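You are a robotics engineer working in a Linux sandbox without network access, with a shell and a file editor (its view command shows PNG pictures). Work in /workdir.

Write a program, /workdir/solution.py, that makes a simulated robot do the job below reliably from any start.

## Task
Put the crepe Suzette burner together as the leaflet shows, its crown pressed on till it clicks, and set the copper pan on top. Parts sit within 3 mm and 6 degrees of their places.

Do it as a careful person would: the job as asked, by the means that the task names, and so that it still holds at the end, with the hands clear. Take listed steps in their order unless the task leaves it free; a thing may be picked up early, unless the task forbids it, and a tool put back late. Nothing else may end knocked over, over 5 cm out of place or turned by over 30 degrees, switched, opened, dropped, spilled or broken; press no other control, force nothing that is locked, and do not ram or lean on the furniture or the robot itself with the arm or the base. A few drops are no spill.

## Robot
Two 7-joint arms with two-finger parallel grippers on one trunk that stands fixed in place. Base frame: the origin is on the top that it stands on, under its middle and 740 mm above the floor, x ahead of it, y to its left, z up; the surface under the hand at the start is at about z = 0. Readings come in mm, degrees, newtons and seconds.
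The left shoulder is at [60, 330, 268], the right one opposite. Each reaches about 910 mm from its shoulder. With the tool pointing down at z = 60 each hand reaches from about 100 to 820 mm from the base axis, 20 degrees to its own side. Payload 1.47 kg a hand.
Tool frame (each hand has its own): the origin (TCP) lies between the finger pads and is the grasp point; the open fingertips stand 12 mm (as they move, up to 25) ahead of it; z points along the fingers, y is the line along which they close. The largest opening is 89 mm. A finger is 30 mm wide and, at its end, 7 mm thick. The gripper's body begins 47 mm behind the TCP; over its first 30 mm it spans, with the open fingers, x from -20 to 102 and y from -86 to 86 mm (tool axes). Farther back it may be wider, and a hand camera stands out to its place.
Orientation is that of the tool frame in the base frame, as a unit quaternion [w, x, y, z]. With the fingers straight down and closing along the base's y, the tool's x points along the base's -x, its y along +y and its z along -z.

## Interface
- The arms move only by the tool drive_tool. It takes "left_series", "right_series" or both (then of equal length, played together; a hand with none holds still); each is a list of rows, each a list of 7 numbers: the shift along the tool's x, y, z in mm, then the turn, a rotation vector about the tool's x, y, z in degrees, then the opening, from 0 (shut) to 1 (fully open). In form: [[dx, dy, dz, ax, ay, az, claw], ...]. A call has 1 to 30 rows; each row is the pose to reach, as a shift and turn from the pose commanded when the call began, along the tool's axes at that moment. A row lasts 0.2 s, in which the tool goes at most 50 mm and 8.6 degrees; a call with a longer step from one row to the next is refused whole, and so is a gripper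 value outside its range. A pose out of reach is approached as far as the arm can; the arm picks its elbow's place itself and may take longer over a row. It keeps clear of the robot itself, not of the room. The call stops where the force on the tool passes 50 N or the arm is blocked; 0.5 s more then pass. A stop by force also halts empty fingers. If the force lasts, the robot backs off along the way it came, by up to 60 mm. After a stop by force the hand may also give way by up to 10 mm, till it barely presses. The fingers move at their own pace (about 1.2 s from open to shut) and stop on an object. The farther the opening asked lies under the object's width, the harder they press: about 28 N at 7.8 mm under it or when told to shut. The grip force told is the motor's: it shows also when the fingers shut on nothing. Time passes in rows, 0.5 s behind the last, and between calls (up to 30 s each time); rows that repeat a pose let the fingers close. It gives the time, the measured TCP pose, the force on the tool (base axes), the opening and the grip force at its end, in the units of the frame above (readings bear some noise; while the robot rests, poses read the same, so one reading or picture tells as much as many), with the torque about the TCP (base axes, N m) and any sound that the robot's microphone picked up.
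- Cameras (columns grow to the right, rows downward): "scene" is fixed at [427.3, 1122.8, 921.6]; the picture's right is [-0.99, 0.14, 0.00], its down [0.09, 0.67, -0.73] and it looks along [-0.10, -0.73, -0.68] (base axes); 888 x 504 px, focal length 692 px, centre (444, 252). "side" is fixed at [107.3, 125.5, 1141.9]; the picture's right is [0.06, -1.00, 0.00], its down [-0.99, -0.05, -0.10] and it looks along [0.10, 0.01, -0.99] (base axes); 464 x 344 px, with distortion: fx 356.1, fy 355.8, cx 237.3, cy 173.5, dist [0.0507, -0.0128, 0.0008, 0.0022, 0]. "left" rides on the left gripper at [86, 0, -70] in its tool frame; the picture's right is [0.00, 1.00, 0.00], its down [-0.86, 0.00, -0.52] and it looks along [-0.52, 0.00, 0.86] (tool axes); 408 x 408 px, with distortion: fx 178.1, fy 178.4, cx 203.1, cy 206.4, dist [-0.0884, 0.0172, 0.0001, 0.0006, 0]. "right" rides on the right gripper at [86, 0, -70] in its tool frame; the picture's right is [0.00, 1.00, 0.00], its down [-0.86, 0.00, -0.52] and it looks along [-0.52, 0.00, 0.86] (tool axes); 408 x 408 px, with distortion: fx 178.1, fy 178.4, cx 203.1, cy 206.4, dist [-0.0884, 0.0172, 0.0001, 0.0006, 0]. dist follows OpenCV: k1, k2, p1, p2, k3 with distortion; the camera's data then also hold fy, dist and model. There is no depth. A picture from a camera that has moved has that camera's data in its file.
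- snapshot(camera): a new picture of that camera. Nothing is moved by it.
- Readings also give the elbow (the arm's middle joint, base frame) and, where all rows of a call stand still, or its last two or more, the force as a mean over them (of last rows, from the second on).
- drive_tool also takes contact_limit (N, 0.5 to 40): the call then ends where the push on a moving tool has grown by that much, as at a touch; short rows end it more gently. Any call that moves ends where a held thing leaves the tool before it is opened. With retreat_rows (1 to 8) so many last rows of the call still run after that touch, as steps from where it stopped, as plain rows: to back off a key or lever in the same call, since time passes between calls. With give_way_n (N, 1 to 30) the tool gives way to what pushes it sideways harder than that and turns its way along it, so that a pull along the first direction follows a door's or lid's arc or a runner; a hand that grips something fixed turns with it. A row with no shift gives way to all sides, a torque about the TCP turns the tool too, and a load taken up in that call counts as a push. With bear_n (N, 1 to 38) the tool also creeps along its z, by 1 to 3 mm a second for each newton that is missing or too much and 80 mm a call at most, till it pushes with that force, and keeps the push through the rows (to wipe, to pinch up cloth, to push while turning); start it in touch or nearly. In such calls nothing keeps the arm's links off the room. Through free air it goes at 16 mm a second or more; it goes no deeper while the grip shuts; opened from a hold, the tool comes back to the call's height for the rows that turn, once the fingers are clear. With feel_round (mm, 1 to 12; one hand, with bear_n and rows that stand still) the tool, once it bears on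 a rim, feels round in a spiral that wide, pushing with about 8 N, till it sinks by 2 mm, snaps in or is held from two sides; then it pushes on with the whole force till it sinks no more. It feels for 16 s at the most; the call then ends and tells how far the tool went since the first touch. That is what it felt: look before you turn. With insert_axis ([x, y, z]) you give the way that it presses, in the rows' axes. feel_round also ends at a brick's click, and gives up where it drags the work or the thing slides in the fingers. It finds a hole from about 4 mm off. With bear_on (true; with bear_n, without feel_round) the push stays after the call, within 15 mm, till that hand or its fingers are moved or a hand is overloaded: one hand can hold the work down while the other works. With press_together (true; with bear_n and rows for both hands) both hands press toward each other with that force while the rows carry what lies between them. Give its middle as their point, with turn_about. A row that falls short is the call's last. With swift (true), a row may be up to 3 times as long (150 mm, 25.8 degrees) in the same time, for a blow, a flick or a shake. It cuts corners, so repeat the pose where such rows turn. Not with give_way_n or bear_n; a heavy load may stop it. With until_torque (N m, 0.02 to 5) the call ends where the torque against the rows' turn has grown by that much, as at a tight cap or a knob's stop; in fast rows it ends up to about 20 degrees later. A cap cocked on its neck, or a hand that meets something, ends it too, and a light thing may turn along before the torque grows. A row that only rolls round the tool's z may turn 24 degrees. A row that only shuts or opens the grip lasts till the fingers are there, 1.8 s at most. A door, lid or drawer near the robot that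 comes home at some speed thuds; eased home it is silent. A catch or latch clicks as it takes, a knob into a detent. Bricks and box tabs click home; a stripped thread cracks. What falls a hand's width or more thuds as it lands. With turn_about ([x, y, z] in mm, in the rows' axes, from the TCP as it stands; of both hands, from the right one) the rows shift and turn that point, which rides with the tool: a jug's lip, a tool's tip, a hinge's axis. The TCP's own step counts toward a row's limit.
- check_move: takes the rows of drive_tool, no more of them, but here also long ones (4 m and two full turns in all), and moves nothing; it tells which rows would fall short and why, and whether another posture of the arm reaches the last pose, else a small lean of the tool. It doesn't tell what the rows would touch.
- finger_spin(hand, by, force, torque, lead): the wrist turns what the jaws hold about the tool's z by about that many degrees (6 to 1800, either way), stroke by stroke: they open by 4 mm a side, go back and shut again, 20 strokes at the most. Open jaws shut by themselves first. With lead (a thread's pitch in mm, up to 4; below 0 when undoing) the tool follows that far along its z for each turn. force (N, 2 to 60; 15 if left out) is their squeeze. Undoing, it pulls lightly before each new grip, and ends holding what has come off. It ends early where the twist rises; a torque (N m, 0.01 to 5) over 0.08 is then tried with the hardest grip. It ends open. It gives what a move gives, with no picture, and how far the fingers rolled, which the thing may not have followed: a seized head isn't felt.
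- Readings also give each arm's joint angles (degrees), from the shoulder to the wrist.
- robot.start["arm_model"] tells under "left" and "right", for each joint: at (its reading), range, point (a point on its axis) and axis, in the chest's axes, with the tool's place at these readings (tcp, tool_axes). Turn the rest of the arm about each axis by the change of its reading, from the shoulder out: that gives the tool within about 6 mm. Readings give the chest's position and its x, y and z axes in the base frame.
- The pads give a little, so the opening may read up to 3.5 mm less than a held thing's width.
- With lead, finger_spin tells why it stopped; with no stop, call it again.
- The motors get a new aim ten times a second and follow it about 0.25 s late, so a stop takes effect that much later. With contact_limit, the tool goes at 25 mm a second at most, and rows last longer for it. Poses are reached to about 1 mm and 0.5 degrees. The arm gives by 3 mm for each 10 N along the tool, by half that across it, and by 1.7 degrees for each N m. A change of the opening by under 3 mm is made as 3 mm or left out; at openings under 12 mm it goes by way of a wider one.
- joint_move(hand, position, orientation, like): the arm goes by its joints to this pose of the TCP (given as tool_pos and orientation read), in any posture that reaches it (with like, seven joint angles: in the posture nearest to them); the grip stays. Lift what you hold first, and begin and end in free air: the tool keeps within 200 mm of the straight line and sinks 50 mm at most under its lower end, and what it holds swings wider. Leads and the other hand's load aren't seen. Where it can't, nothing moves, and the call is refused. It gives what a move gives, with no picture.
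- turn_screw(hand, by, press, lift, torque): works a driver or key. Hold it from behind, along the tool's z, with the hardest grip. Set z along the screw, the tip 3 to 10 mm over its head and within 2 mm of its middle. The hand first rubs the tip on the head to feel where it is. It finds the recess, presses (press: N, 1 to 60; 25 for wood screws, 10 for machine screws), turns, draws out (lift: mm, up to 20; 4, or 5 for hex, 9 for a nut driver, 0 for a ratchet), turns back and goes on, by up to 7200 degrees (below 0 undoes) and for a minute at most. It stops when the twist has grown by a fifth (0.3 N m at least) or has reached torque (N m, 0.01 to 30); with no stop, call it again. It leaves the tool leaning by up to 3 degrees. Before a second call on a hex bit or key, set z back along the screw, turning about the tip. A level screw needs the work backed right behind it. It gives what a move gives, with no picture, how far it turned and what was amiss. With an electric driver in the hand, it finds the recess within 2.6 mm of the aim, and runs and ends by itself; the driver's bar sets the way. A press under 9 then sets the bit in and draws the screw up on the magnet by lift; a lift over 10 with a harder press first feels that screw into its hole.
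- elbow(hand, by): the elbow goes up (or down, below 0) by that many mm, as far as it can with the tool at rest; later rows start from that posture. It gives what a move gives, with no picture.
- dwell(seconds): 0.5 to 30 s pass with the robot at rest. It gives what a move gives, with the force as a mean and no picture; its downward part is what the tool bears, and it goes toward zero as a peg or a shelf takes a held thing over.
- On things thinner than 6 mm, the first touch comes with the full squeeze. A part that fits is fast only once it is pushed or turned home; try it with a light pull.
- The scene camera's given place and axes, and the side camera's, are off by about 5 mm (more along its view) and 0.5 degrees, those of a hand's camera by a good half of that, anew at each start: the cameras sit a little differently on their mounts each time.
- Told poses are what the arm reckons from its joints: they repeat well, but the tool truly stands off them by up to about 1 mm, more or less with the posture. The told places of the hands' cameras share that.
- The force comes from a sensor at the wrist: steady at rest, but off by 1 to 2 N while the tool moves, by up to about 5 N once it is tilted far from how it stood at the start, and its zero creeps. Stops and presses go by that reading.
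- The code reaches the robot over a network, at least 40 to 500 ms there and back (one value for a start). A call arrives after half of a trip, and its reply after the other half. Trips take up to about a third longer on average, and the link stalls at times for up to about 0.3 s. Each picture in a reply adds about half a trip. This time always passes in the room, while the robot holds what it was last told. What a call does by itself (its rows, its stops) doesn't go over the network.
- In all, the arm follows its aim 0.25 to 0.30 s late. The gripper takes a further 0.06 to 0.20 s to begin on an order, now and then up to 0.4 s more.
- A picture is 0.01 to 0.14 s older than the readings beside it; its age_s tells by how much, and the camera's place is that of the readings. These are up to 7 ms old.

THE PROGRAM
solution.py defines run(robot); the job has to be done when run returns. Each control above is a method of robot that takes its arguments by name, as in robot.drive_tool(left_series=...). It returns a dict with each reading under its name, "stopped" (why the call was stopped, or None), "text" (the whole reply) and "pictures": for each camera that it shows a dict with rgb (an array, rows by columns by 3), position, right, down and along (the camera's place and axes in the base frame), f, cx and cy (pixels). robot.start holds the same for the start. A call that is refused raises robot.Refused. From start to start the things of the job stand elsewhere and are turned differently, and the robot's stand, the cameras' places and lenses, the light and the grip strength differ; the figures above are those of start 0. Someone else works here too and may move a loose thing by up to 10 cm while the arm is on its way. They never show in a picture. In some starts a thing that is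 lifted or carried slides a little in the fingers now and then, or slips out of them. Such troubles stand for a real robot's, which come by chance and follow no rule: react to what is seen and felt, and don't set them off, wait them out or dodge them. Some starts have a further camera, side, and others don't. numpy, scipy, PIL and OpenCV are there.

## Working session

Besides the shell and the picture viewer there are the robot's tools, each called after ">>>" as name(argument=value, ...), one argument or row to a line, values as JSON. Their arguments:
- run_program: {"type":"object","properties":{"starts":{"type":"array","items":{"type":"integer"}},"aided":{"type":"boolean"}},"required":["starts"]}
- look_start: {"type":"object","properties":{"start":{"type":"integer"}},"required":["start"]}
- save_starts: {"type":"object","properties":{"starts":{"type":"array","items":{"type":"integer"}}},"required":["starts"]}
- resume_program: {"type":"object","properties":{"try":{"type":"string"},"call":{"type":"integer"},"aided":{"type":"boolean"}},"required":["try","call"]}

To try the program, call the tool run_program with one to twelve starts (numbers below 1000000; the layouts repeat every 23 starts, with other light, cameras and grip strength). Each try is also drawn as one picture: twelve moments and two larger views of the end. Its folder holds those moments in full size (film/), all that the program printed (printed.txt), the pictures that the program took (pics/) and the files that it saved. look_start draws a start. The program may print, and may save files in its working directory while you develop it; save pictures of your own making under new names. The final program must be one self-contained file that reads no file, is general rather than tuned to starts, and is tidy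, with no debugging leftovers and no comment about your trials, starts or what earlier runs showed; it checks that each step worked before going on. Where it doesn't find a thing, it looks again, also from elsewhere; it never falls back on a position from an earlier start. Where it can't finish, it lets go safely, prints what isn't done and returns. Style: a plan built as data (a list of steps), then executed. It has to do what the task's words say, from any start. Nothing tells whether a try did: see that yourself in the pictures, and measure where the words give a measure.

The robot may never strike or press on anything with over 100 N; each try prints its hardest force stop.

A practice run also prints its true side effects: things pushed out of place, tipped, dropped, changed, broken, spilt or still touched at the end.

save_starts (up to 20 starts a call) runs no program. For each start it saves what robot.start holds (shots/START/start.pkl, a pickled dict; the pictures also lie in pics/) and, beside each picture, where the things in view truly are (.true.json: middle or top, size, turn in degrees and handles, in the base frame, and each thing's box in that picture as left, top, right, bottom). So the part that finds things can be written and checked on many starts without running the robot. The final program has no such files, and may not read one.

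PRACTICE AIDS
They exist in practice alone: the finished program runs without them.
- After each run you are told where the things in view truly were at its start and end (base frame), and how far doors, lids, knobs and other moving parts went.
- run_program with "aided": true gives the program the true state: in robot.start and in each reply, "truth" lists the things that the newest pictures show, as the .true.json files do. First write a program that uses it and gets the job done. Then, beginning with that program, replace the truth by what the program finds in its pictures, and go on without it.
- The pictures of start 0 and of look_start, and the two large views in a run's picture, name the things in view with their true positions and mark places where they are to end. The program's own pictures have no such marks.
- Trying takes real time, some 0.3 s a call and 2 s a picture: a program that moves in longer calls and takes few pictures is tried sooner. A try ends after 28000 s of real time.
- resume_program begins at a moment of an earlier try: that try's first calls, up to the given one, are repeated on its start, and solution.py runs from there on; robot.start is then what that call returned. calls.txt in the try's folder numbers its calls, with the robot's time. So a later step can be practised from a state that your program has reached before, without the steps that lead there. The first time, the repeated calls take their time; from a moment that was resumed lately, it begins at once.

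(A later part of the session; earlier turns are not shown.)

```bash
cd /workdir && cat src/g_cell.py
```

```text
# ----------------------------------------------------------------------------
# The work cell: what stands where, and how the arms get about and look around in it
# ----------------------------------------------------------------------------

LOOSE_THINGS = Block(shift(), 85, half_x=3000, half_y=3000)  # the layer in which anything may stand
RESTS = np.array([(azimuth, back, 0, elbow, 0, 180 - back - elbow, 0)
                  for azimuth in (-55, -30, -80, 0, -105, 15, 35)
                  for back, elbow in ((-45, 135), (-20, 115), (-20, 135), (-5, 95), (-5, 125), (10, 70))], float)
ARM_MARGIN = 10.0             # added where the arms come near each other
FAIR_COST = 25.0
PROMISING, LEAD = 0.6, 0.15   # from afar a fit is believed with this promise and this lead over the next
WINDOWS = sorted(product((0, 100, -100), repeat=2), key=length)  # where around its last place a part may have fallen
TUMBLED = (3, 3, 3, 7, 7, 5)  # the spread of a first guess at how a fallen part lies
ASKEW = [(3, 3, 4, 4, 4, 4), (9, 9, 12, 9, 9, 9)]  # spreads of a part that may not have gone into its place


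def level(place, turning, height=0.5):
    """The spread of a thing that stands on a level surface."""
    return np.array([place, place, height, 0.1, 0.1, turning])


class Cell:
    def __init__(self, robot):
        self.robot = robot
        self.hands = [Hand(robot, name) for name in ("left", "right")]
        self.stand = POLE + [block for hand in self.hands for block in hand.arm.pedestal]
        self.things = []
        self.doubted = set()

    def thing(self, shape):
        return next(thing for thing in self.things if thing.shape is shape)

    def other(self, hand):
        return self.hands[hand is self.hands[0]]

    def riders(self, thing):
        return [rider for rider in self.things if rider.bearer is thing]

    def neighbours(self, thing):
        return [near for near in self.things if near is not thing and near.bearer is not thing]

    # Moving

    def room(self, hand, without=None, close=False):
        """The blocks that a hand has to keep off, but for the other arm's moving links."""
        other = self.other(hand).arm
        blocks = POLE + other.pedestal + [other.shoulder_room, FENCE]
        for thing in self.things:
            if thing is not without and thing is not hand.load:
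                known = close and BASE in (thing.shape, getattr(thing.bearer, "shape", None))
                blocks += [block.placed(thing.pose, 4 if known else 1) for block in thing.shape.bulk]
        return blocks

    def free_places(self, part, attitude):
        """Poses in which a part may be set aside on the table, where both hands reach it."""
        blocks = self.room(self.hands[0], part) + self.hands[0].arm.pedestal
        spots = np.array([(x, y, 10) for x in range(200, 561, 30) for y in range(-300, 301, 30)])
        gaps = np.min([block.distance(spots) for block in blocks], 0)
        merits = np.minimum(gaps, 120) - 0.15 * length(spots - (320, 0, 10))
        poses = [upright(*spot[:2], 0, yaw) @ attitude
                 for spot in spots[np.argsort(-merits)[:9:3]] for yaw in range(0, 360, 30)]
        return [pose for pose in poses
                if min(block.distance(carry(pose, part.shape.edges[::5, :3])).min() for block in blocks) > 15]

    def handle_room(self, shape, pose):
        """How far the end of a part's handle keeps from the robot's stand and from the leaflet, on its way down."""
        leaflet = self.thing(LEAFLET)
        blocks = self.stand + [block.placed(leaflet.pose) for block in LEAFLET.bulk if block.least < 0]
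        end = carry(pose, shape.edges[shape.edges[:, X] > 110, :3])
        return min(block.distance(np.vstack([end, end + (0, 0, 45)])).min() for block in blocks)

    @staticmethod
    def arm_blocks(hand, joints):
        centres, radii = hand.arm.balls(joints, gripper_balls(FULL_GAP))
        return [Block(shift(*centre) @ shift(z=-radius), 2 * radius, radius)
                for centre, radius in zip(centres, radii + ARM_MARGIN) if radius > 15 + ARM_MARGIN]

    def air(self, hand):
        """The blocks that bound the free air in which an arm travels."""
        other = self.other(hand)
        return self.room(hand) + [LOOSE_THINGS] + self.arm_blocks(other, other.joints)

    def travel(self, hand, joints):
        """Take an arm through free air to a posture."""
        hand.withdraw()
        path = hand.arm.path(hand.joints, joints, hand.balls(), self.air(hand))
        if path is None:
            raise Trouble(f"there is no way through for the {hand.name} arm")
        hand.free_height = 0.0
        for posture in path[1:]:
            hand.swing(posture)
        hand.free_height = hand.pose[Z, 3]

    def convey(self, hand, joints):
        """Take an arm with its load to a posture, as low over the table as the things on it allow."""
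        arm, balls, air = hand.arm, hand.balls(), self.air(hand)
        room = [block for block in air if block is not LOOSE_THINGS]
        if arm.clearance(hand.joints, balls, room) < 5:
            hand.withdraw()
        raised = arm.nearest(shift(z=max(hand.free_height - hand.pose[Z, 3], 0)) @ hand.pose, hand.joints)
        guide = raised is not None and arm.path(raised, joints, balls, air)
        path = guide and arm.low_path([hand.joints, *guide], balls, room)
        if not path:
            self.travel(hand, joints)
            return
        hand.free_height = max(hand.free_height, arm.tool(joints)[Z, 3])
        for posture in path[1:]:
            hand.swing(posture)
        hand.free_height = hand.pose[Z, 3]

    def rest(self, hand, passing):
        """Where an arm may stay folded up, clear of these postures of the other; None if it does already."""
        rests, balls = np.vstack([hand.joints, RESTS]), gripper_balls(FULL_GAP)
        spare = hand.arm.clearance(rests, balls, self.room(hand) + [LOOSE_THINGS])
        spare = np.where(spare > 7, np.minimum(spare + 25, 60), -np.inf)
        for joints in passing:
            spare = np.minimum(spare, hand.arm.clearance(rests, balls, self.arm_blocks(self.other(hand), joints)))
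        spare[0] += 5 if length(RESTS - hand.joints).min() < 20 else -np.inf
        best = np.argmax(spare - 0.2 * np.arange(len(rests)))
        return rests[best] if best else None

    def make_way(self, hand, stances=()):
        """Fold the other arm up, so that this one can take these stances."""
        other = self.other(hand)
        if not hand.load:
            hand.withdraw()
        other.withdraw()
        stops = [hand.joints] + [found.joints for found in stances]
        rest = self.rest(other, [joints for a, b in zip(stops, stops[1:]) for joints in passage(a, b, 25)[1:]])
        if rest is None:
            return
        if (other.arm.clearance(rest, other.balls(), self.arm_blocks(hand, hand.joints)) < 20
                or other.arm.path(other.joints, rest, other.balls(), self.air(other)) is None):
            own = self.rest(hand, np.linspace(other.joints, rest, 6))
            if own is not None:
                self.travel(hand, own)
        self.travel(other, rest)

    def outlook(self, hand, tools, limit=FAIR_COST):
        """The best stance in free air among these poses of the tool, if there is any."""
        return best_stance(hand.arm, tools, 0, hand.balls(), self.air(hand), limit, hand.joints)

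    def look_from(self, hand, joints):
        """The view of a hand's camera in this posture, or None if the arm cannot get there."""
        try:
            self.travel(hand, joints)
        except Lost:
            raise
        except Trouble:
            return None
        return self.look(hand.name)

    def look_over(self, hand, place, heights):
        """Views of a place by a hand's camera, from as many sides as there are heights."""
        def outlook(above, aside):
            tools = [above @ shift(aside) @ turn(Y, tilt) @ FINGERS_DOWN for tilt in (0, 15, -15)]
            return self.outlook(hand, tools, 12)

        self.make_way(hand)
        yaws = []
        for height in heights:
            for aside in (0.2 * height, -0.5 * height):
                options = {yaw: outlook(upright(*place[:2], height, yaw), aside) for yaw in range(0, 360, 20)}
                if any(options.values()):
                    break
            merits = {yaw: abs(wrap(np.subtract(yaws, yaw))).min(initial=120) / 12 - found.cost
                      for yaw, found in options.items() if found}
            for yaw in sorted(merits, key=merits.get, reverse=True)[:3]:
                view = self.look_from(hand, options[yaw].joints)
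                if view:
                    yaws.append(yaw)
                    yield view
                    break

    # Looking

    def view(self, camera, picture):
        balls = [block.balls() for block in POLE + self.hands[0].arm.column + self.hands[1].arm.column]
        carrier = None
        for hand in self.hands:
            covering = np.column_stack(hand.arm.balls(hand.joints, gripper_balls(hand.gap)))
            balls.append(covering[:LOWER_BALLS.start] if hand.name == camera else covering)
            carrier = hand if hand.name == camera else carrier
        if carrier is None:
            return View(picture, np.eye(4), np.vstack(balls))
        carrier.follow_camera(picture)
        mount = np.eye(4) if carrier.mount is None else carrier.mount
        return View(picture, mount, np.vstack(balls), carrier.pose, carrier.gap)

    def look(self, camera):
        return self.view(camera, self.robot.snapshot(camera=camera)["pictures"][camera])

    def screens(self, thing):
        """What stands near enough to hide a thing, apart from its riders."""
        return [(near.pose, near.shape.solid) for near in self.neighbours(thing)
                if length((near.pose - thing.pose)[:3, 3]) < 220]

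    def whole(self, thing):
        """The shape of a thing with all that rides on it."""
        riders = [(rider.shape, rider.local) for rider in self.riders(thing)]
        return joined([(thing.shape, np.eye(4))] + riders) if riders else thing.shape

    def match(self, thing, views, spread, pose=None):
        """Fit a thing, with its riders, to these views, from its own pose or from another."""
        pose = thing.pose if pose is None else pose
        attitude = thing.shape.attitude(pose)
        stand = pose @ inverse(attitude)
        if thing.shape.propped(pose) and not thing.bearer:
            spread = np.maximum(spread, (1, 1, 1, 1.5, 1.5, 1.5))
        elif not thing.bearer:
            stand = upright(*stand[:2, 3], 0, yaw_of(stand))
        spread = np.multiply(spread, (1, 1, 1, 1, 1, bool(thing.shape.period) or attitude is not UPRIGHT))
        return fit(self.whole(thing), stand @ attitude, views, spread, self.screens(thing), stand)

    def measure(self, thing, views, spread):
        """Correct a thing's pose by these views."""
        found = self.match(thing, views, spread)
        if found.score < SURE:
            raise Lost(thing)
        thing.pose = found.pose

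    def seating(self, part, views):
        """Fit a part that rides on another: where it is thought to sit, unless it clearly lies askew."""
        askew = max(self.match(part, views, spread) for spread in ASKEW)
        return plainest([self.match(part, views, level(1, 1)), askew], 0.15)

    def check_around(self, thing, view):
        """Make sure that the neighbours of a thing have not been moved."""
        for near in self.things:
            if (not near.bearer and near.shape is not LEAFLET and near not in self.doubted
                    and near not in (thing, thing.bearer) and length((near.pose - thing.pose)[:2, 3]) < 260):
                found = self.match(near, [view], level(4, 4))
                if found.score < SURE / 2 and found.extent > 80:
                    self.doubted.add(near)
                    raise Lost(near)

    def confirm(self, thing, views, spread, pose):
        """Fit a thing from a first guess at its pose, which cannot tell where a guard has its window."""
        found = self.match(thing, views, spread, pose)
        if GUARD in [part.shape for part in [thing] + self.riders(thing)]:
            found = self.match(thing, views, spread,
                               best_turn(self.whole(thing), found.pose, views, self.screens(thing)))
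        return found

    def pick_out(self, thing, chart, allowed):
        """Fits of a thing at its likeliest places on a chart, where nothing else stands; the most promising first."""
        points = np.dstack([chart.places, np.full(allowed.shape, 1.0)])
        for block in POLE[:1] + [hand.arm.column[0] for hand in self.hands] + [
                replace(block, bore=0).placed(near.pose) for near in self.neighbours(thing)
                for block in near.shape.bulk]:
            allowed = allowed & (np.maximum(block.distance(points), block.least) > 7)
        leads = []
        for pose, likeness in chart.candidates(thing.shape, allowed, 6):
            pose = min(turns_of(thing.shape, pose), key=lambda turned: abs(yaw_of(inverse(thing.pose) @ turned)))
            leads.append(replace(self.confirm(thing, chart.views, level(3, 4), pose), likeness=likeness))
        return sorted(leads, key=lambda lead: -lead.promise)

    def inspect(self, thing):
        """Look at a thing from close by, to tell which way round it and its riders stand. Gives the views."""
        place = thing.pose[:3, 3]
        height = max([140] + [carry(near.pose, near.shape.edges[:, :3])[:, Z].max() + 56
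                              for near in self.things if length(near.pose[:2, 3] - place[:2]) < 70])
        for hand in sorted(self.hands, key=lambda hand: abs(length(place[:2] - hand.arm.shoulder[:2]) - 380)):
            if hand.mount is None:
                self.calibrate(hand)
            views = list(self.look_over(hand, place, [height] * 3))
            if views:
                break
        else:
            raise Trouble(f"no hand can look at the {thing.shape.name}")
        self.measure(thing, views, level(4, 4))
        for part in [thing] + self.riders(thing):
            if part.shape.lookalikes and not part.fitted:
                spread = level(1, 1) if lean_of(part.pose) < 5 else TUMBLED
                part.pose = max(self.match(part, views, spread, part.pose @ twin)
                                for twin in [np.eye(4), *part.shape.lookalikes]).pose
        return views

    def sweep(self, azimuths):
        """Views of the whole table: from the fixed cameras and from each hand at these bearings."""
        views = []
        for hand in self.hands:
            self.make_way(hand)
            for azimuth in azimuths:
                foot = shift(*hand.arm.shoulder[:2])
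                found = self.outlook(hand, [
                    foot @ turn(Z, -hand.arm.side * (azimuth + more)) @ upright(reach, 0, 330) @ turn(Y, -8)
                    @ turn(Z, 180) @ FINGERS_DOWN for more, reach in ((0, 330), (0, 260), (-15, 260), (15, 260))])
                views.append(found and self.look_from(hand, found.joints))
        self.make_way(self.hands[0])
        views += [self.look(camera) for camera in self.robot.start["pictures"] if camera in ("scene", "side")]
        return [view for view in views if view]

    def table_chart(self, views):
        chart = Chart(views, (-300, -950), (950, 950), 2.5)
        return chart, between(chart.places[..., X], -150, 800) & (abs(chart.places[..., Y]) < 800)

    def find_again(self, thing):
        """Find a thing that has gone from its place, and which way round it stands."""
        bearer, local = thing.bearer, thing.local
        if bearer:
            thing.ride_on(None)
            try:
                self.search(bearer)
                views = self.inspect(bearer)
            finally:
                thing.bearer, thing.local = bearer, local
            found = self.seating(thing, views)
            if found.score > SURE:
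                thing.pose = found.pose
                return
            thing.ride_on(None)
            thing.fitted = False
        self.search(thing)
        if thing.shape in (GUARD, RACK, SUPPORT):
            self.inspect(thing)

    def search(self, thing):
        """Look for a thing around its last place first, then all over the table."""
        def everywhere():
            yield from self.sightings(thing, thing.pose, WINDOWS)
            yield self.close_in(thing, self.pick_out(thing, *self.table_chart(self.sweep((95, 50, 0, -45)))))

        found = clearest(everywhere())
        if found.merit < FOUND:
            raise Trouble(f"the {thing.shape.name} is nowhere to be seen")
        thing.pose = found.pose

    def close_in(self, thing, leads):
        """The best fit of a thing from close by, at the places that promise most from afar."""
        return clearest(found for lead in leads[:3] for found in self.sightings(thing, lead.pose, WINDOWS[:1]))

    def sightings(self, thing, pose, windows):
        """Look around a pose, and give fits of a thing there: as it would stand, then as it might have fallen."""
        place, known = pose[:2, 3], self.neighbours(thing)
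        for hand in sorted(self.hands, key=lambda hand: (not hand.load, length(hand.pose[:2, 3] - place))):
            views = []
            for view in self.look_over(hand, place, (240, 240, 300)):
                views.append(view)
                if len(views) > 1:
                    chart = Chart(views, place - 330, place + 330)
                    leads = self.pick_out(thing, chart, length(chart.places - place) < 170)
                    yield max(leads + [self.match(thing, views, level(3, 3), pose)], key=lambda lead: lead.merit)
            if len(views) > 1 and thing.shape not in (BASE, RACK):
                chart = Chart([view.without(known) for view in views], place - 330, place + 330)
                relief = chart.relief(known)
                for window in windows:
                    best = max(self.confirm(thing, chart.views, TUMBLED, guess)
                               for guess in chart.tumbled(thing.shape, relief, place + window, 12))
                    yield self.match(thing, views, level(1, 1), best.pose)

    def calibrate(self, hand):
        """Find out how a hand's camera sits on it, by looking at one thing from several sides."""
        def awkwardness(thing):
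            distance = length(thing.pose[:2, 3] - hand.arm.shoulder[:2])
            return abs(distance - 340) - 130 * (thing.shape is BASE)

        standing = [thing for thing in self.things if thing.shape in (BASE, GUARD, RACK, CROWN, REGULATOR)]
        for thing in sorted((thing for thing in standing if not thing.bearer), key=awkwardness):
            views, poses = [], []
            lowest = 135 + 50 * any(rider.shape is GUARD for rider in self.riders(thing))
            for view in self.look_over(hand, thing.pose[:3, 3], np.add(lowest, (80, 0, 0, 80, 0))):
                seen = self.match(thing, [view], (5, 5, 4, 0.5, 0.5, 3))
                if seen.score < SURE:
                    raise Lost(thing)
                views.append(view)
                poses.append(seen.pose)
            if len(views) > 3:
                mount, pose, score = mounting(self.whole(thing), views, poses, self.screens(thing))
                if score < SURE:
                    raise Lost(thing)
                hand.mount, thing.pose = mount, pose
                return
        raise Trouble(f"the {hand.name} hand cannot look at anything from enough sides")
```

```bash
cd /workdir && cat src/h_hold.py
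```

```text
# ----------------------------------------------------------------------------
# Handling a part
# ----------------------------------------------------------------------------

HIGH = 110.0        # a hand comes to a part from this far above
LIFT = 28.0         # and lifts it this high before it carries it off
CLOSE_LOOK = 45.0   # the last look at a part is taken from this far above its grasp
TOUCH = 8.0         # N, the push that counts as a touch
HOME = 5.0          # a part that stops no higher than this over its place has gone in
MOST_SWING = 15.0   # a part that has turned further in the fingers is set down and taken anew
# Spreads of a held part (y between the fingers, z downwards): as it was, sunk, slid and swung, prying them apart.
FAST, SUNK = (0.03, 0.3, 0.03, 0.5, 0.04, 0.5), (0.4, 0.3, 4, 0.5, 1, 0.5)
SWUNG, PRYING = (4.5, 0.3, 4.5, 0.5, 6, 0.5), (2, 1, 2, 4, 3, 2)
NUDGES = [(0, 0.9), (0, -0.9), (1.5, 0), (-1.5, 0), (3, 0), (-3, 0), (0, 1.8), (0, -1.8), (4.5, 0), (-4.5, 0)]


@dataclass
class Hold:
    """One hand's dealings with one part, from taking it to letting it go."""

    cell: Cell
    hand: Hand
    part: Thing
    grasp: Grasp
    take: Stance
    put: Stance
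    cost: float

    @classmethod
    def easiest(cls, cell, parts, places, hover, failed, most):
        """The hand, part and grasp that make for the easiest reach at both ends, if there are any."""
        best = None
        for part, hand in product(parts, cell.hands):
            room = cell.room(hand, part, close=True)
            for grasp in sorted(part.shape.grasps, key=lambda grasp: grasp.cost):
                cost = grasp.cost + 2 * (hand.mount is None) + sum(
                    3 + 5 * (earlier.grasp is grasp) for earlier in failed if earlier.hand is hand)
                limit = (best.cost if best else most) - cost
                take = best_stance(hand.arm, [pose @ grasp.tool for pose in turns_of(part.shape, part.pose)],
                                   HIGH, grasp.balls(grasp.opening), room, limit)
                put = take and best_stance(hand.arm, [pose @ grasp.tool for pose in places],
                                           hover, grasp.balls(grasp.release), room, limit - take.cost, take.joints)
                if put:
                    best = cls(cell, hand, part, grasp, take, put, cost + take.cost + put.cost)
        return best

    @property
    def goal(self):
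        return self.put.tool @ inverse(self.grasp.tool)

    def seize(self):
        """Go to the part, look at it twice on the way down, and shut the fingers on it."""
        cell, hand, part, grasp = self.cell, self.hand, self.part, self.grasp
        if hand.mount is None:
            cell.calibrate(hand)
        if not part.shape.period:
            part.pose = self.take.tool @ inverse(grasp.tool)
        cell.make_way(hand, [self.take, self.put])
        hand.grip(grasp.opening)
        cell.travel(hand, self.take.joints)
        views = [cell.look(hand.name)]
        cell.measure(part.bearer or part, views, level(4, 3))
        cell.check_around(part, views[0])
        back = shift(z=-grasp.inset)
        if not grasp.inset:
            back = frame(CLOSE_LOOK * (part.pose @ grasp.tool)[Z, :3] * (1, 0, 1))
        hand.glide(part.pose @ grasp.tool @ back, contact_limit=TOUCH)
        views.append(cell.look(hand.name))
        cell.measure(part, views[1:], level(1.5, 1.5))
        cell.measure(part, views, level(1, 1))
        hand.glide(part.pose @ grasp.tool, contact_limit=TOUCH)
        if length((hand.pose - part.pose @ grasp.tool)[:3, 3]) < 4:
            hand.grip(0)
            if abs(hand.gap - grasp.width) < 3.5:
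                return
            hand.grip(grasp.opening)
        hand.glide(hand.pose @ back)
        raise Trouble(f"the fingers have missed the {part.shape.name}")

    def slide(self, offset):
        """Draw the part along the table, let it go and see where it has come to. The arm lags under the drag."""
        hand, part = self.hand, self.part
        held, asked = inverse(hand.pose) @ part.pose, hand.pose[:3, 3]
        goal = asked + offset
        for _ in range(3):
            short = goal - hand.pose[:3, 3]
            if length(short) > 3:
                hand.glide(frame(short) @ hand.pose, pace=2)
                asked = asked + short
        part.pose = hand.pose @ held
        hand.glide(frame(hand.pose[:3, 3] - asked) @ hand.pose, pace=2)
        hand.grip(self.grasp.opening)
        hand.withdraw()
        self.cell.measure(part, [self.cell.look(hand.name)], level(6, 4))

    def take_up(self):
        hand, part = self.hand, self.part
        self.seize()
        part.ride_on(hand)
        part.local[Y, 3] = inverse(self.grasp.tool)[Y, 3]
        hand.load, hand.load_gap = part, hand.gap
        self.look()
        hand.rise(LIFT)
        self.look()

    def look(self):
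        """Take a view, and see from it how the part lies in the fingers: it may have swung or slid."""
        hand, part = self.hand, self.part
        view = self.cell.look(hand.name)
        pivot = hand.pose @ shift(z=finger_reach(hand.gap) - 10) @ turn(Y, heading(-hand.pose[Z, [Z, X]]))

        def match(spread, sunk=0):
            pose = frame(sunk * pivot[:3, Z]) @ part.pose
            return fit(part.shape, pose, [view], spread, self.cell.screens(part), pivot)

        fits = [match(FAST), match(SUNK), max(match(SWUNG, sunk) for sunk in (0, 9, 18)), match(PRYING)]
        if max(fits).score > SURE:
            part.pose = plainest(fits).pose
        elif fits[0].extent > 100:
            raise Trouble(f"it does not show how the {part.shape.name} lies in the fingers")
        return view

    def set_down(self, place, hover, poise):
        """Carry the part over a place, line it up and lower it. Tells whether it went home."""
        cell, hand, part, grasp = self.cell, self.hand, self.part, self.grasp
        put = best_stance(hand.arm, [pose @ inverse(part.local) for pose in turns_of(part.shape, place.pose)], hover,
                          grasp.balls(grasp.release), cell.room(hand, close=True), 2 * FAIR_COST, hand.joints)
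        if put is None and length((place.pose - self.goal)[:3, 3]) < 10:
            put = self.put
        if put is None:
            raise Trouble(f"the {hand.name} hand cannot reach the place")
        held, turned = part.local, turn(Z, yaw_of(inverse(place.pose) @ put.tool @ part.local))

        def aim(height, nudge=(0, 0)):
            return shift(z=height) @ place.pose @ shift(*nudge) @ turned @ inverse(part.local)

        def look(spread):
            view = self.look()
            if length(to_twist(inverse(held) @ part.local)[3:]) > MOST_SWING:
                raise Trouble(f"the {part.shape.name} has swung round in the fingers")
            if place.bearer:
                cell.measure(place.bearer, [view], spread)

        cell.make_way(hand, [put])
        cell.convey(hand, put.joints)
        look(level(3, 2))
        for _ in range(3):
            hand.glide(aim(poise), contact_limit=TOUCH)
            look(level(1, 0.7))
            if length(to_twist(inverse(hand.pose) @ aim(poise))) < 1.5:
                break
        lowest, middle, nudges = np.inf, np.zeros(2), []
        nudge = middle
        while True:
            hand.glide(aim(-6, nudge), pace=3, contact_limit=TOUCH)
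            self.look()
            height = part.pose[Z, 3] - place.pose[Z, 3]
            if height < lowest - 3:
                lowest, middle, nudges = height, nudge, list(NUDGES)
            if height < HOME or height > poise - 2 or not nudges:
                return height < HOME
            nudge = middle + nudges.pop(0)
            hand.glide(aim(height + 4, nudge), pace=3)

    def lower(self):
        """Bring the part straight down till it rests on something."""
        hand = self.hand
        height = carry(self.part.pose, self.part.shape.edges[:, :3])[:, Z].min()
        hand.glide(shift(z=-height - 6) @ hand.pose, pace=5, contact_limit=TOUCH)

    def let_go(self, bearer):
        hand, grasp = self.hand, self.grasp
        self.part.ride_on(bearer)
        hand.load = None
        hand.grip(grasp.release)
        if grasp.inset:
            hand.glide(hand.pose @ shift(z=-grasp.inset))
```

```bash
cd /workdir && cat src/i_plan.py
```

```text
# ----------------------------------------------------------------------------
# The steps of the job. Each can be begun again from wherever a trouble left it.
# ----------------------------------------------------------------------------

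ATTEMPTS = 7
TOLERANCE, TURN_TOLERANCE = 2.7, 5.0
REGULATOR_SEAT, PAN_SEAT = upright(0, 0, 65, -90), shift(z=112)
HANDLE_ROOM, MOST_SLIDE = 14.0, 44.0
CLICK = "snap"


class Step:
    def put_aside(self, cell):
        """Set down safely whatever the step has in hand."""


class FindLeaflet(Step):
    """The leaflet and the wall behind it bound the space that the arms may use."""

    title = "find the leaflet"

    def do(self, cell):
        views = [cell.view(*shown) for shown in cell.robot.start["pictures"].items()]
        for nod in (20, -40, 20, None):
            chart = Chart(views, (-300, -1000), (1200, 1000), 6.0)
            allowed = between(length(chart.places), 300, 950) & (chart.places[..., X] > 0)
            pose, likeness = chart.candidates(LEAFLET, allowed, 1)[0]
            if likeness > 0.6:
                cell.things.append(Thing(LEAFLET, fit(LEAFLET, pose, views, level(5, 2, 2)).pose))
                return
            if nod:
                for hand in cell.hands:
                    hand.glide(hand.pose @ turn(Y, nod), contact_limit=TOUCH)
                views += [cell.look(hand.name) for hand in cell.hands]
        raise Trouble("the leaflet is nowhere to be seen")


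class FindParts(Step):
    title = "find the parts"

    def __init__(self):
        self.missing = [BASE, PAN, GUARD, RACK, CROWN, WICK, REGULATOR, CUP]
        self.bearings = cycle([(80, 15, -50), (110, 50, -20), (95, 30, -5)])
        self.views = []

    def do(self, cell):
        self.views += cell.sweep(next(self.bearings))
        chart, allowed = cell.table_chart(self.views)
        for shape in list(self.missing):
            thing = Thing(shape, UPRIGHT)
            found, rival, *_ = leads = cell.pick_out(thing, chart, allowed)
            plain = found.promise > max(PROMISING, rival.promise + LEAD)
            found = found if plain else cell.close_in(thing, leads)
            if plain or found.merit > FOUND:
                cell.things.append(Thing(shape, found.pose))
                self.missing.remove(shape)
        if self.missing:
            raise Trouble(f"the {self.missing[0].name} is nowhere to be seen")
        self.views.clear()
        rack = cell.thing(RACK)
        cell.things += [Thing(SUPPORT, rack.pose @ slot @ shift(2.5), rack) for slot in SLOTS]


@dataclass
class Inspect(Step):
    title: str
    shape: Shape

    def do(self, cell):
        cell.inspect(cell.thing(self.shape))


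@dataclass
class Fitting(Step):
    """Take a part, set it in its place on the burner and see that it sits there."""

    title: str
    shape: Shape
    seat: np.ndarray  # its pose on the base
    mate: Shape       # the part that it has to fit
    hover: float      # it is brought to this height above its seat
    poise: float      # and lined up at this one

    def __post_init__(self):
        self.hold = self.aside = None
        self.failed = []

    def middle(self, cell):
        """The base's pose, shifted under the part's mate, wherever that has come to sit."""
        base, mate = cell.thing(BASE), cell.thing(self.mate)
        return upright(*mate.pose[:2, 3], base.pose[Z, 3], yaw_of((mate if self.mate.period else base).pose))

    def place(self, cell):
        return Thing(self.shape, self.middle(cell) @ self.seat, cell.thing(BASE))

    def choices(self, cell):
        """Lists of the poses in which the part may end, the better list first."""
        return [turns_of(self.shape, self.place(cell).pose)]

    def do(self, cell):
        try:
            if not self.hold or not self.hold.part.fitted:
                self.bring(cell)
            self.check(cell)
        except Lost as lost:
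            if self.hold and lost.thing is self.hold.part and not lost.thing.bearer:
                self.guess_fall(cell, lost.thing)
            raise
        except Trouble:
            self.failed += [self.hold] if self.hold else []
            self.put_aside(cell)
            raise

    def guess_fall(self, cell, part):
        """A part that has slipped out right over its old place or its new one is first looked for there."""
        for place in (self.aside, self.place(cell)):
            if place.bearer and length((part.pose - place.pose)[:2, 3]) < 15:
                part.ride_on(place.bearer)
                part.pose, part.fitted = place.pose, place is not self.aside

    def fetch(self, cell):
        """Take the part up. If no hand can bring it to its place in one go, it is first set aside."""
        for _ in range(3):
            parts = [self.hold.part] if self.hold else [
                thing for thing in cell.things if thing.shape is self.shape and not thing.fitted]
            for places in self.choices(cell):
                hold = Hold.easiest(cell, parts, places, self.hover, self.failed, FAIR_COST)
                if hold:
                    self.hold, self.seat = hold, inverse(self.middle(cell)) @ hold.goal
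                    if not self.aside or not (hold.part.bearer or self.shape.propped(hold.part.pose)):
                        self.aside = Thing(self.shape, hold.part.pose, hold.part.bearer)
                    hold.take_up()
                    return
            for attitude in (UPRIGHT, self.shape.attitude(parts[0].pose)):
                hold = hold or Hold.easiest(
                    cell, parts, cell.free_places(parts[0], attitude), HIGH, self.failed, 3 * FAIR_COST)
            if not hold:
                break
            self.hold, self.aside = hold, Thing(self.shape, hold.goal)
            hold.take_up()
            self.put_aside(cell)
            self.failed = []
        raise Trouble(f"no hand can bring the {self.shape.name} to its place")

    def bring(self, cell):
        if not self.hold or not self.hold.hand.load:
            self.fetch(cell)
        self.hold.hand.heard = ""
        if not self.hold.set_down(self.place(cell), self.hover, self.poise):
            raise Trouble(f"the {self.shape.name} does not go in")
        self.hold.let_go(cell.thing(BASE))
        self.hold.part.pose, self.hold.part.fitted = self.place(cell).pose, True

    def check(self, cell):
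        hand, part, base = self.hold.hand, self.hold.part, cell.thing(BASE)
        if hand.pose[Z, 3] < hand.free_height - CLOSE_LOOK:
            hand.rise(CLOSE_LOOK)
            views = [cell.look(hand.name)]
            hand.rise(self.hover - 10)
            views.append(cell.look(hand.name))
        else:
            views = list(cell.look_over(hand, base.pose[:3, 3], (210, 210)))
        cell.measure(base, views, level(1, 0.7))
        found = cell.seating(part, views)
        off = inverse(self.place(cell).pose) @ found.pose
        if found.score < SURE:
            raise Lost(part)
        part.pose = found.pose
        if (length(off[:2, 3]) > TOLERANCE or off[Z, 3] > HOME or lean_of(off) > TURN_TOLERANCE
                or self.shape.period and abs(yaw_of(off)) > TURN_TOLERANCE):
            part.fitted = False
            raise Trouble(f"the {self.shape.name} does not sit right")

    def put_aside(self, cell):
        if self.hold and self.hold.hand.load:
            try:
                self.hold.set_down(self.aside, HIGH, 25)
            except Lost:
                raise
            except Trouble:
                self.hold.lower()
            self.hold.let_go(self.aside.bearer)
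            self.hold.hand.withdraw()


class PanFitting(Fitting):
    def choices(self, cell):
        """The handle points as in the leaflet if there is room for it, else any way in which there is."""
        poses = [self.middle(cell) @ turn(Z, yaw) @ PAN_SEAT for yaw in range(0, 360, 20)]
        as_shown = [poses[:1]] if cell.handle_room(PAN, poses[0]) > HANDLE_ROOM - 5 else []
        return as_shown + [[pose for pose in poses if cell.handle_room(PAN, pose) > 35]]


class MakeRoom(Step):
    """Slide the base a little by its ring, if a handle would otherwise meet the robot or the leaflet."""

    title = "make room for the handles"

    def __init__(self):
        self.moved = np.zeros(3)

    def do(self, cell):
        base = cell.thing(BASE)
        for _ in range(2):
            slide = self.best_slide(cell, base)
            hold = slide.any() and Hold.easiest(cell, [base], [base.pose], CLOSE_LOOK, [], 2 * FAIR_COST)
            if hold:
                hold.seize()
                before = base.pose
                hold.slide(slide)
                self.moved += (base.pose - before)[:3, 3]

    def best_slide(self, cell, base):
        blocks = cell.stand + [block.placed(near.pose) for near in cell.neighbours(base) for block in near.shape.bulk]

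        def drawback(slide):
            pose = frame(slide) @ base.pose
            gap = min(block.distance(carry(pose, circle(90, 10)[:, :3])).min() for block in blocks)
            return (2 * length(slide) + slide.any() * (max(50 - gap, 0) + 1000 * (gap < 8))
                    + 20 * max(HANDLE_ROOM - cell.handle_room(REGULATOR, pose @ REGULATOR_SEAT), 0)
                    + 130 * (cell.handle_room(PAN, pose @ PAN_SEAT) < HANDLE_ROOM))

        slides = [spin(Z, bearing) @ (distance, 0, 0) for bearing in range(0, 360, 15)
                  for distance in np.linspace(9, MOST_SLIDE - 0.1, 6)]
        return min([np.zeros(3)] + [slide for slide in slides if length(self.moved + slide) < MOST_SLIDE],
                   key=drawback)


class PressCrown(Step):
    """Push on the crown with the fingertips, one to each side of the stem, unless it has clicked."""

    title = "press the crown on till it clicks"
    gap = 26.0

    def do(self, cell):
        crown = cell.thing(CROWN)
        if not any(CLICK in hand.heard for hand in cell.hands):
            self.press(cell, crown)
        crown.local[Z, 3] = 50

    def press(self, cell, crown):
        on_top = pinches(shift(z=14), self.gap, self.gap, [0])[0].tool
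        options = [(best_stance(hand.arm, [pose @ on_top for pose in turns_of(CROWN, crown.pose)], 70,
                                gripper_balls(self.gap), cell.room(hand, crown, close=True), like=hand.joints), hand)
                   for hand in cell.hands if hand.mount is not None]
        found, hand = min(options, key=lambda option: option[0].cost if option[0] else np.inf)
        if not found:
            raise Trouble("no hand can reach the crown")
        crown.pose = found.tool @ inverse(on_top)
        cell.make_way(hand, [found])
        hand.grip(self.gap)
        cell.travel(hand, found.joints)
        cell.measure(crown.bearer, [cell.look(hand.name)], level(3, 2))
        hand.glide(shift(z=4) @ crown.pose @ on_top, contact_limit=TOUCH)
        for push in (20, 38):
            hand.glide(shift(z=-18) @ crown.pose @ on_top, pace=1, contact_limit=push)
            hand.glide(shift(z=4) @ crown.pose @ on_top)
            if CLICK in hand.heard:
                return
        raise Trouble("the crown has not clicked")


class StandBack(Step):
    title = "take the hands away"

    def do(self, cell):
        for hand in cell.hands:
            cell.make_way(hand)


def build_plan():
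    """The job, in the order of the leaflet's drawings."""
    return [
        FindLeaflet(),
        FindParts(),
        Fitting("set the fuel cup in the base's ring", CUP, shift(z=24), BASE, hover=80, poise=16),
        Fitting("put the wick block in the cup", WICK, shift(z=28), CUP, hover=70, poise=38),
        Fitting("set the crown over the stem", CROWN, shift(z=52), WICK, hover=60, poise=36),
        PressCrown(),
        MakeRoom(),
        Fitting("lay the regulator on the crown", REGULATOR, REGULATOR_SEAT, WICK, hover=50, poise=26),
        Inspect("see where the wind guard has its window", GUARD),
        Fitting("set the wind guard over them", GUARD, shift(z=16), BASE, hover=95, poise=62),
        Inspect("see which way the pan supports face", RACK),
        *[Fitting(f"set pan support {number} in its notch", SUPPORT, turn(Z, notch) @ shift(58.5, 0, 70), GUARD,
                  hover=60, poise=37) for number, notch in enumerate(NOTCHES, 1)],
        PanFitting("set the pan on top", PAN, PAN_SEAT, BASE, hover=48, poise=15),
        StandBack(),
    ]


def carry_out(step, cell):
    """Do a step. After a trouble, look for whatever has gone astray and begin it again."""
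    astray = None
    for _ in range(ATTEMPTS):
        try:
            if astray:
                cell.find_again(astray)
                astray = None
            step.do(cell)
            return True
        except Trouble as trouble:
            print(f"{step.title}: {trouble}")
            astray = trouble.thing if isinstance(trouble, Lost) else astray
    return False


def run(robot):
    cell, plan = Cell(robot), build_plan()
    for index, step in enumerate(plan):
        if not carry_out(step, cell):
            for wind_up in (step.put_aside, StandBack().do):
                with suppress(Trouble):
                    wind_up(cell)
            print("Not done:", "; ".join(left.title for left in plan[index:]))
            return
    print("The burner is put together and the pan is on top.")
```

```bash
cd /workdir && cat build.sh ed.py ff.sh devhook.py drop.py; cat mot.sh mot.py; ls
```

```text
#!/bin/bash
cd /workdir
if [ "$1" = final ]; then cat src/*.py > solution.py; else cat src/*.py devtruth.py devhook.py $2 > solution.py; fi
python -c "exec(open('solution.py').read().replace(\"open('log.txt','w')\",'None'))" && wc -l solution.py
def sub(f,*pairs):
    p='/workdir/'+f if '.' in f else [k for k in __import__('glob').glob('/workdir/src/*.py') if k.split('/')[-1].startswith(f+'_')][0]
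    s=open(p).read()
    for a,b in zip(pairs[::2],pairs[1::2]):
        if isinstance(a,tuple):
            i=s.index(a[0]); j=s.index(a[1],i) if a[1] else len(s); s=s[:i]+b+s[j:]
        else:
            assert s.count(a)==1,(s.count(a),a); s=s.replace(a,b)
    open(p,'w').write(s)
f () 
{ 
    awk "/$2/{f=1} f" runs/$1/log.txt | sed -E 's/ [0-9.]+s$//; s/-0\.0/0/g; s/\.0([], ])/\1/g; s/, /,/g; s/  +/ /g; s/ d\[[^]]*\]//' | awk '/ fit /{ s=$5; if (last==$3 $4) { if (s>bs) {bs=s; best=$0}; n++; next}; if (best) print best, "x" n; last=$3 $4; bs=s; best=$0; n=1; next} !/ fit / && !/plain|cand/{ if (best) print best, "x" n; best=""; last=""; print}'
}

import pickle,time,traceback
np.set_printoptions(suppress=True,linewidth=200,precision=1)
_L=open('log.txt','w'); _S=dict(n=0,truth=[],t=0,cell=None,views={})
def log(*a): print(f"{_S['t']:.0f}",*[np.round(x,2).tolist() if isinstance(x,(np.ndarray,float)) else x for x in a],file=_L,flush=True)
_print=print
def print(*a,**k):
    if 'file' not in k: log('PRINT',*a); a=(' '.join(map(str,a))[:130],)
    _print(*a,**k)
def _true(shape,pose):
    c=[]
    for t in _S['truth']:
        try: S,P=truth_pose(t)
        except Exception: continue
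        if S and S.name==shape.name: c.append((length(P[:2,3]-pose[:2,3]),P,t))
    if not c: return ''
    _,P,t=min(c,key=lambda k:k[0]); z=t['foot_top_z'][0]
    return f"err[{pose[0,3]-P[0,3]:.1f} {pose[1,3]-P[1,3]:.1f} z{pose[2,3]:.1f}/{z} y{float(wrap(yaw_of(pose)-yaw_of(P),shape.period)) if shape.period else 0:.1f} t{lean_of(pose):.1f}/{t['tilt']}]"
_fit=fit
def fit(shape,pose,views,spread,screens=(),pivot=None,hunt=True):
    t=time.time(); f=_fit(shape,pose,views,spread,screens,pivot,hunt)
    log(f"  fit {shape.name.split()[-1]} v{[getattr(v,'n','s') for v in views]} s{f.score:.2f} e{f.extent:.0f} d{to_twist(inverse(pose)@f.pose).round(1).tolist()}",_true(shape,f.pose),f'{time.time()-t:.1f}s')
    return f
_mounting=mounting
def mounting(*a):
    r=_mounting(*a); log('  mount',to_twist(r[0]),'score',r[2],_true(a[0],r[1])); return r
_cand=Chart.candidates
def _c(self,shape,allowed,count):
    r=_cand(self,shape,allowed,count); log(f'  cand {shape.name.split()[-1]} l{r[0][1]:.2f}',r[0][0][:2,3],_true(shape,r[0][0])); return r
Chart.candidates=_c
_view=Cell.view
def _v(self,camera,picture):
    v=_view(self,camera,picture); _S['n']+=1; v.n=_S['n']
    h=[h for h in self.hands if h.name==camera]
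    pickle.dump(dict(picture,camera=camera,tool=v.tool,gap=h[0].gap if h else 89,mount=inverse(v.told)@v.pose,arms=[(k.joints,k.gap) for k in self.hands],truth=_S.get('last'),
        things=[(t.shape.name,t.pose,'hand' if isinstance(t.bearer,Hand) else t.bearer and t.bearer.shape.name) for t in self.things]),open(f'v{v.n}.pkl','wb'))
    return v
Cell.view=_v
_easiest=Hold.easiest.__func__
def _ea(cls,*a):
    c=_easiest(cls,*a)
    if not c: log('--- no choice'); return c
    log('--- choice',c.hand.name,'cost',c.cost,'grasp',[id(g) for g in c.part.shape.grasps].index(id(c.grasp)),'tilt',180-lean_of(c.grasp.tool)); return c
Hold.easiest=classmethod(_ea)
_co=carry_out
def carry_out(step,cell):
    log('=====',step.title); r=_co(step,cell)
    if isinstance(step,Fitting) and r: log('DONE',step.shape.name.split()[-1],to_twist(inverse(step.seat)@step.hold.part.local).round(1),_true(step.shape,step.hold.part.pose),step.hold.hand.heard)
    return r
_plain=plainest
def plainest(fits,*a):
    f=_plain(fits,*a)
    if len(fits)>1: log('  plain',[k is f for k in fits].index(True))
    return f
_lk=Hold.look
def _l(self,*a):
    v=_lk(self,*a); log('  held z',self.part.pose[2,3],'off',to_twist(self.part.local@self.grasp.tool).round(1)); return v
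Hold.look=_l
class _R:
    def __init__(s,r): s.r=r; s.Refused=r.Refused; s.start=r.start; s.take(r.start)
    def take(s,r):
        _S['t']=r.get('time') or _S['t']
        if r.get('truth') and r.get('pictures'):
            _S['last']=r['truth']; names={t['name'] for t in r['truth']}
            _S['truth']=[t for t in _S['truth'] if t['name'] not in names]+list(r['truth'])
    def __getattr__(s,n):
        def f(**k):
            h=k.get('hand') or [q[:-7] for q in list(k)+['right_series'] if q.endswith('_series')][0]
            try: r=getattr(s.r,n)(**k)
            except s.Refused as e: log('REFUSED',n,h,np.round(k.get('like',[])),str(e)[:200]); raise
            s.take(r)
            if n!='snapshot': log(n[:5],h[:1],np.round(r[h+'_tool_pos'],1),'F',np.round(r[h+'_force']),'gap',r[h+'_finger_gap'],*(['q',np.round(r[h+'_joint angles']).astype(int),'dq',abs(np.subtract(r[h+'_joint angles'],k['like'])).max()] if n=='joint_move' else []),'STOP '+r['stopped'][:60] if r['stopped'] else '','HEARD '+str(r['heard']) if r.get('heard') else '')
            return r
        return f
_run=run
def run(robot):
    try: _run(_R(robot))
    except Exception: log(traceback.format_exc()); _print(traceback.format_exc()[-300:])
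# practice only: let parts fall at random points of the carry, to exercise the recovery
_D=dict(at=None,done=set(),rng=None)
_lowp=Arm.low_path
def _lp(self,guide,balls,room):
    path=_lowp(self,guide,balls,room); _D['at']=None
    c=_S['cell']; h=[k for k in c.hands if k.arm is self][0]; b=c.thing(BASE).pose[:2,3]
    if _D['rng'] is None: _D['rng']=np.random.default_rng(int(abs(c.robot.start['left_tool_pos'][0]*1000+c.robot.start['pictures']['scene']['position'][0]*77)))
    if not path or id(h.load) in _D['done'] or min(length(b-k) for k in SKIP)<45: return path
    _D['done'].add(id(h.load))
    if _D['rng'].random()>CHANCE.get(h.load.shape,0): return path
    Q=[(i,q) for i,(a,e) in enumerate(zip(path,path[1:])) for q in np.linspace(a,e,12)[1:]]
    P=np.array([(self.tool(q)@h.load.local)[:2,3] for _,q in Q]); d=length(P-b); want=_D['rng'].choice([_D['rng'].uniform(60,130),_D['rng'].uniform(60,d[0]),d[0]-_D['rng'].uniform(0,40)])
    i,q=Q[abs(length(P-b)-want).argmin()]; _D['at']=q
    return path[:i+1]+[q]+path[i+1:]
Arm.low_path=_lp
_sw=Hand.swing
def _s(self,goal):
    _sw(self,goal)
    if goal is _D['at']:
        _D['at']=None; log('DROP',self.load.shape.name,self.load.pose[:3,3]-np.r_[_S['cell'].thing(BASE).pose[:2,3],0])
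        if self.load.shape in TIP:
            p=self.load.pose[:3,3]; self.glide(shift(z=30)@self.pose); p=self.pose[:3,3]
            self.glide(frame(p)@turn(Z,yaw_of(self.pose))@turn(Y,_D['rng'].choice([-50,50]))@turn(Z,-yaw_of(self.pose))@frame(-p)@self.pose,contact_limit=8)
        self.grip(min(self.gap+16,89)); self.grip(0)
        if self.load: thing,self.load=self.load,None; thing.ride_on(None); raise Lost(thing)
Hand.swing=_s
_ci=Cell.__init__
def _i(self,r): _ci(self,r); _S['cell']=self
Cell.__init__=_i
SKIP=[(237,-324),(425,213),(403,-289)]
CHANCE={SUPPORT:.8}; TIP=[]
#!/bin/bash
cd /workdir; export OMP_NUM_THREADS=1 OPENBLAS_NUM_THREADS=1; rm -f /tmp/fail_*; (python mot.py 0 $1 > o0.txt 2>&1 & python mot.py 1 $1 > o1.txt 2>&1; wait); cat o0.txt o1.txt | sort -n
exec(open('dev.py').read())
import builtins
S={}
def glide(self,target,pace=20,**o):
    q=self.arm.nearest(target,self.joints)
    if q is not None: self.joints=q
    self.reading=target; self.gap=max(self.opening,S.get('w',0) if self.opening==0 else 0)
def swing(self,goal):
    if self.load:
        P=self.arm.tool(np.linspace(self.joints,goal,9))@self.load.local; d=length(np.diff(P[:,:3,3],axis=0)).sum()
        S['way']+=d; S['high']+=d*(P[:,Z,3]>60).mean(); S['lean']=max(S['lean'],max(map(lean_of,P))); S['xmin']=min(S['xmin'],P[:,X,3].min())
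        if max(map(lean_of,P))>25 and '/' not in S['o'][-1]: S['o'][-1]+='/'
    S['n']+=1; self.joints=goal; self.reading=self.arm.tool(goal)
Hand.glide,Hand.swing=glide,swing
Cell.look=lambda s,c:1; Cell.measure=Cell.check_around=lambda *a:None; Hold.look=lambda s:1
Cell.match=lambda s,t,v,sp,pose=None:Fit(t.pose if pose is None else pose,.8 if pose is None or np.allclose(pose,t.pose) else .4,200)
mounting=lambda sh,v,p,sc:(np.eye(4),p[0],.8)
_seize=Hold.seize
def seize(s): S['w']=s.grasp.width; S['o'].append(f'{s.part.shape.name.split()[-1][:1]}{s.hand.name[0].upper()}{s.cost:.0f}'); _seize(s)
Hold.seize=seize
_slide=Hold.slide
def slide(s,o): S['o'].append(f'slide{o[:2].round()}'); _slide(s,o)
Hold.slide=slide
_press=PressCrown.press
def press(s,c,k):
    try: _press(s,c,k)
    except Trouble as t:
        if 'clicked' not in str(t): raise
PressCrown.press=press
_route=Arm.path
def route(s,*a):
    t=time.time(); r=_route(s,*a); S['t']=max(S['t'],time.time()-t)
    if r is None: S['fail']+=1; pickle.dump((s.side,np.array(a[:2]),a[2],[vars(b) for b in a[3]]),open(f'/tmp/fail_{S["s"]}_{S["fail"]}.pkl','wb'))
    return r
Arm.path=route
def print(m): S['o'].append('['+m.split(': ')[-1].replace('there is no way through for the ','NW ')[:20]+']')
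_low=Arm.low_path
def low(*a):
    r=_low(*a); S['o'][-1]+='' if r else '^'; return r
Arm.low_path=low
seed=int(sys.argv[2]) if len(sys.argv)>2 else 0
for s in (range(int(sys.argv[1]),23,2) if sys.argv[1] in '01' else map(int,sys.argv[1].strip(',').split(','))):
    Fake.start=pickle.load(open(f'shots/{s}/start.pkl','rb')); c=Cell(Fake); t0=time.time(); R=np.random.default_rng(seed)
    S.update(s=s,o=[],way=0,high=0,lean=0,xmin=999,n=0,t=0,fail=0)
    for t in truth(s):
        Sh,P=truth_pose(t)
        if Sh: c.things.append(Thing(Sh,P))
    if not any(t.shape is RACK for t in c.things): sp=[t for t in c.things if t.shape is SUPPORT]; c.things.append(Thing(RACK,np.mean([t.pose for t in sp],0)@shift(-2.5,0,-4)))
    c.things=[t for t in c.things if t.shape is not SUPPORT]+[Thing(SUPPORT,c.thing(RACK).pose@k@shift(2.5),c.thing(RACK)) for k in SLOTS]
    if seed:
        for t in c.things:
            if not t.bearer: t.pose=t.pose@upright(*R.normal(0,4,2),0,R.normal(0,2))
    have={t.shape for t in c.things}
    for st in build_plan()[2:]:
        if getattr(st,'shape',CROWN) in have and not carry_out(st,c): S['o'].append('FAILED'); break
    builtins.print(s,*S['o'],f"| way{S['way']:.0f} high{S['high']/S['way']:.2f} lean{S['lean']:.0f} x{S['xmin']:.0f} n{S['n']} none{S['fail']} t{S['t']:.0f}/{time.time()-t0:.0f}",flush=True)
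HE.pkl
bench.py
build.sh
ck.py
crop.py
dev.py
devfit.py
devhook.py
devlib.py
devtruth.py
drop.py
e1.py
e2.py
ed.py
exp1.py
fails
feas.py
ff.sh
fin.py
fit1.py
fit2.py
fit3.py
fp.py
fp2.py
geo.py
hough.py
ih.py
ih2.py
kin.py
lay.py
lay2.py
lg.sh
m1.py
m2.py
meas.py
mot.py
mot.sh
mot_out.txt
o0.txt
o1.txt
ovl.py
ovl2.py
par.sh
pics
pk.py
rs.py
runs
sg.py
shots
show.py
show_truth.py
sl.py
slips.py
solution.py
src
src_014
src_019
src_023
src_025
src_026
start0
sv.py
t1.py
t2.py
t3.py
t4.py
t5.py
t6.py
t7.py
t8.py
t9.py
tb.py
v
```

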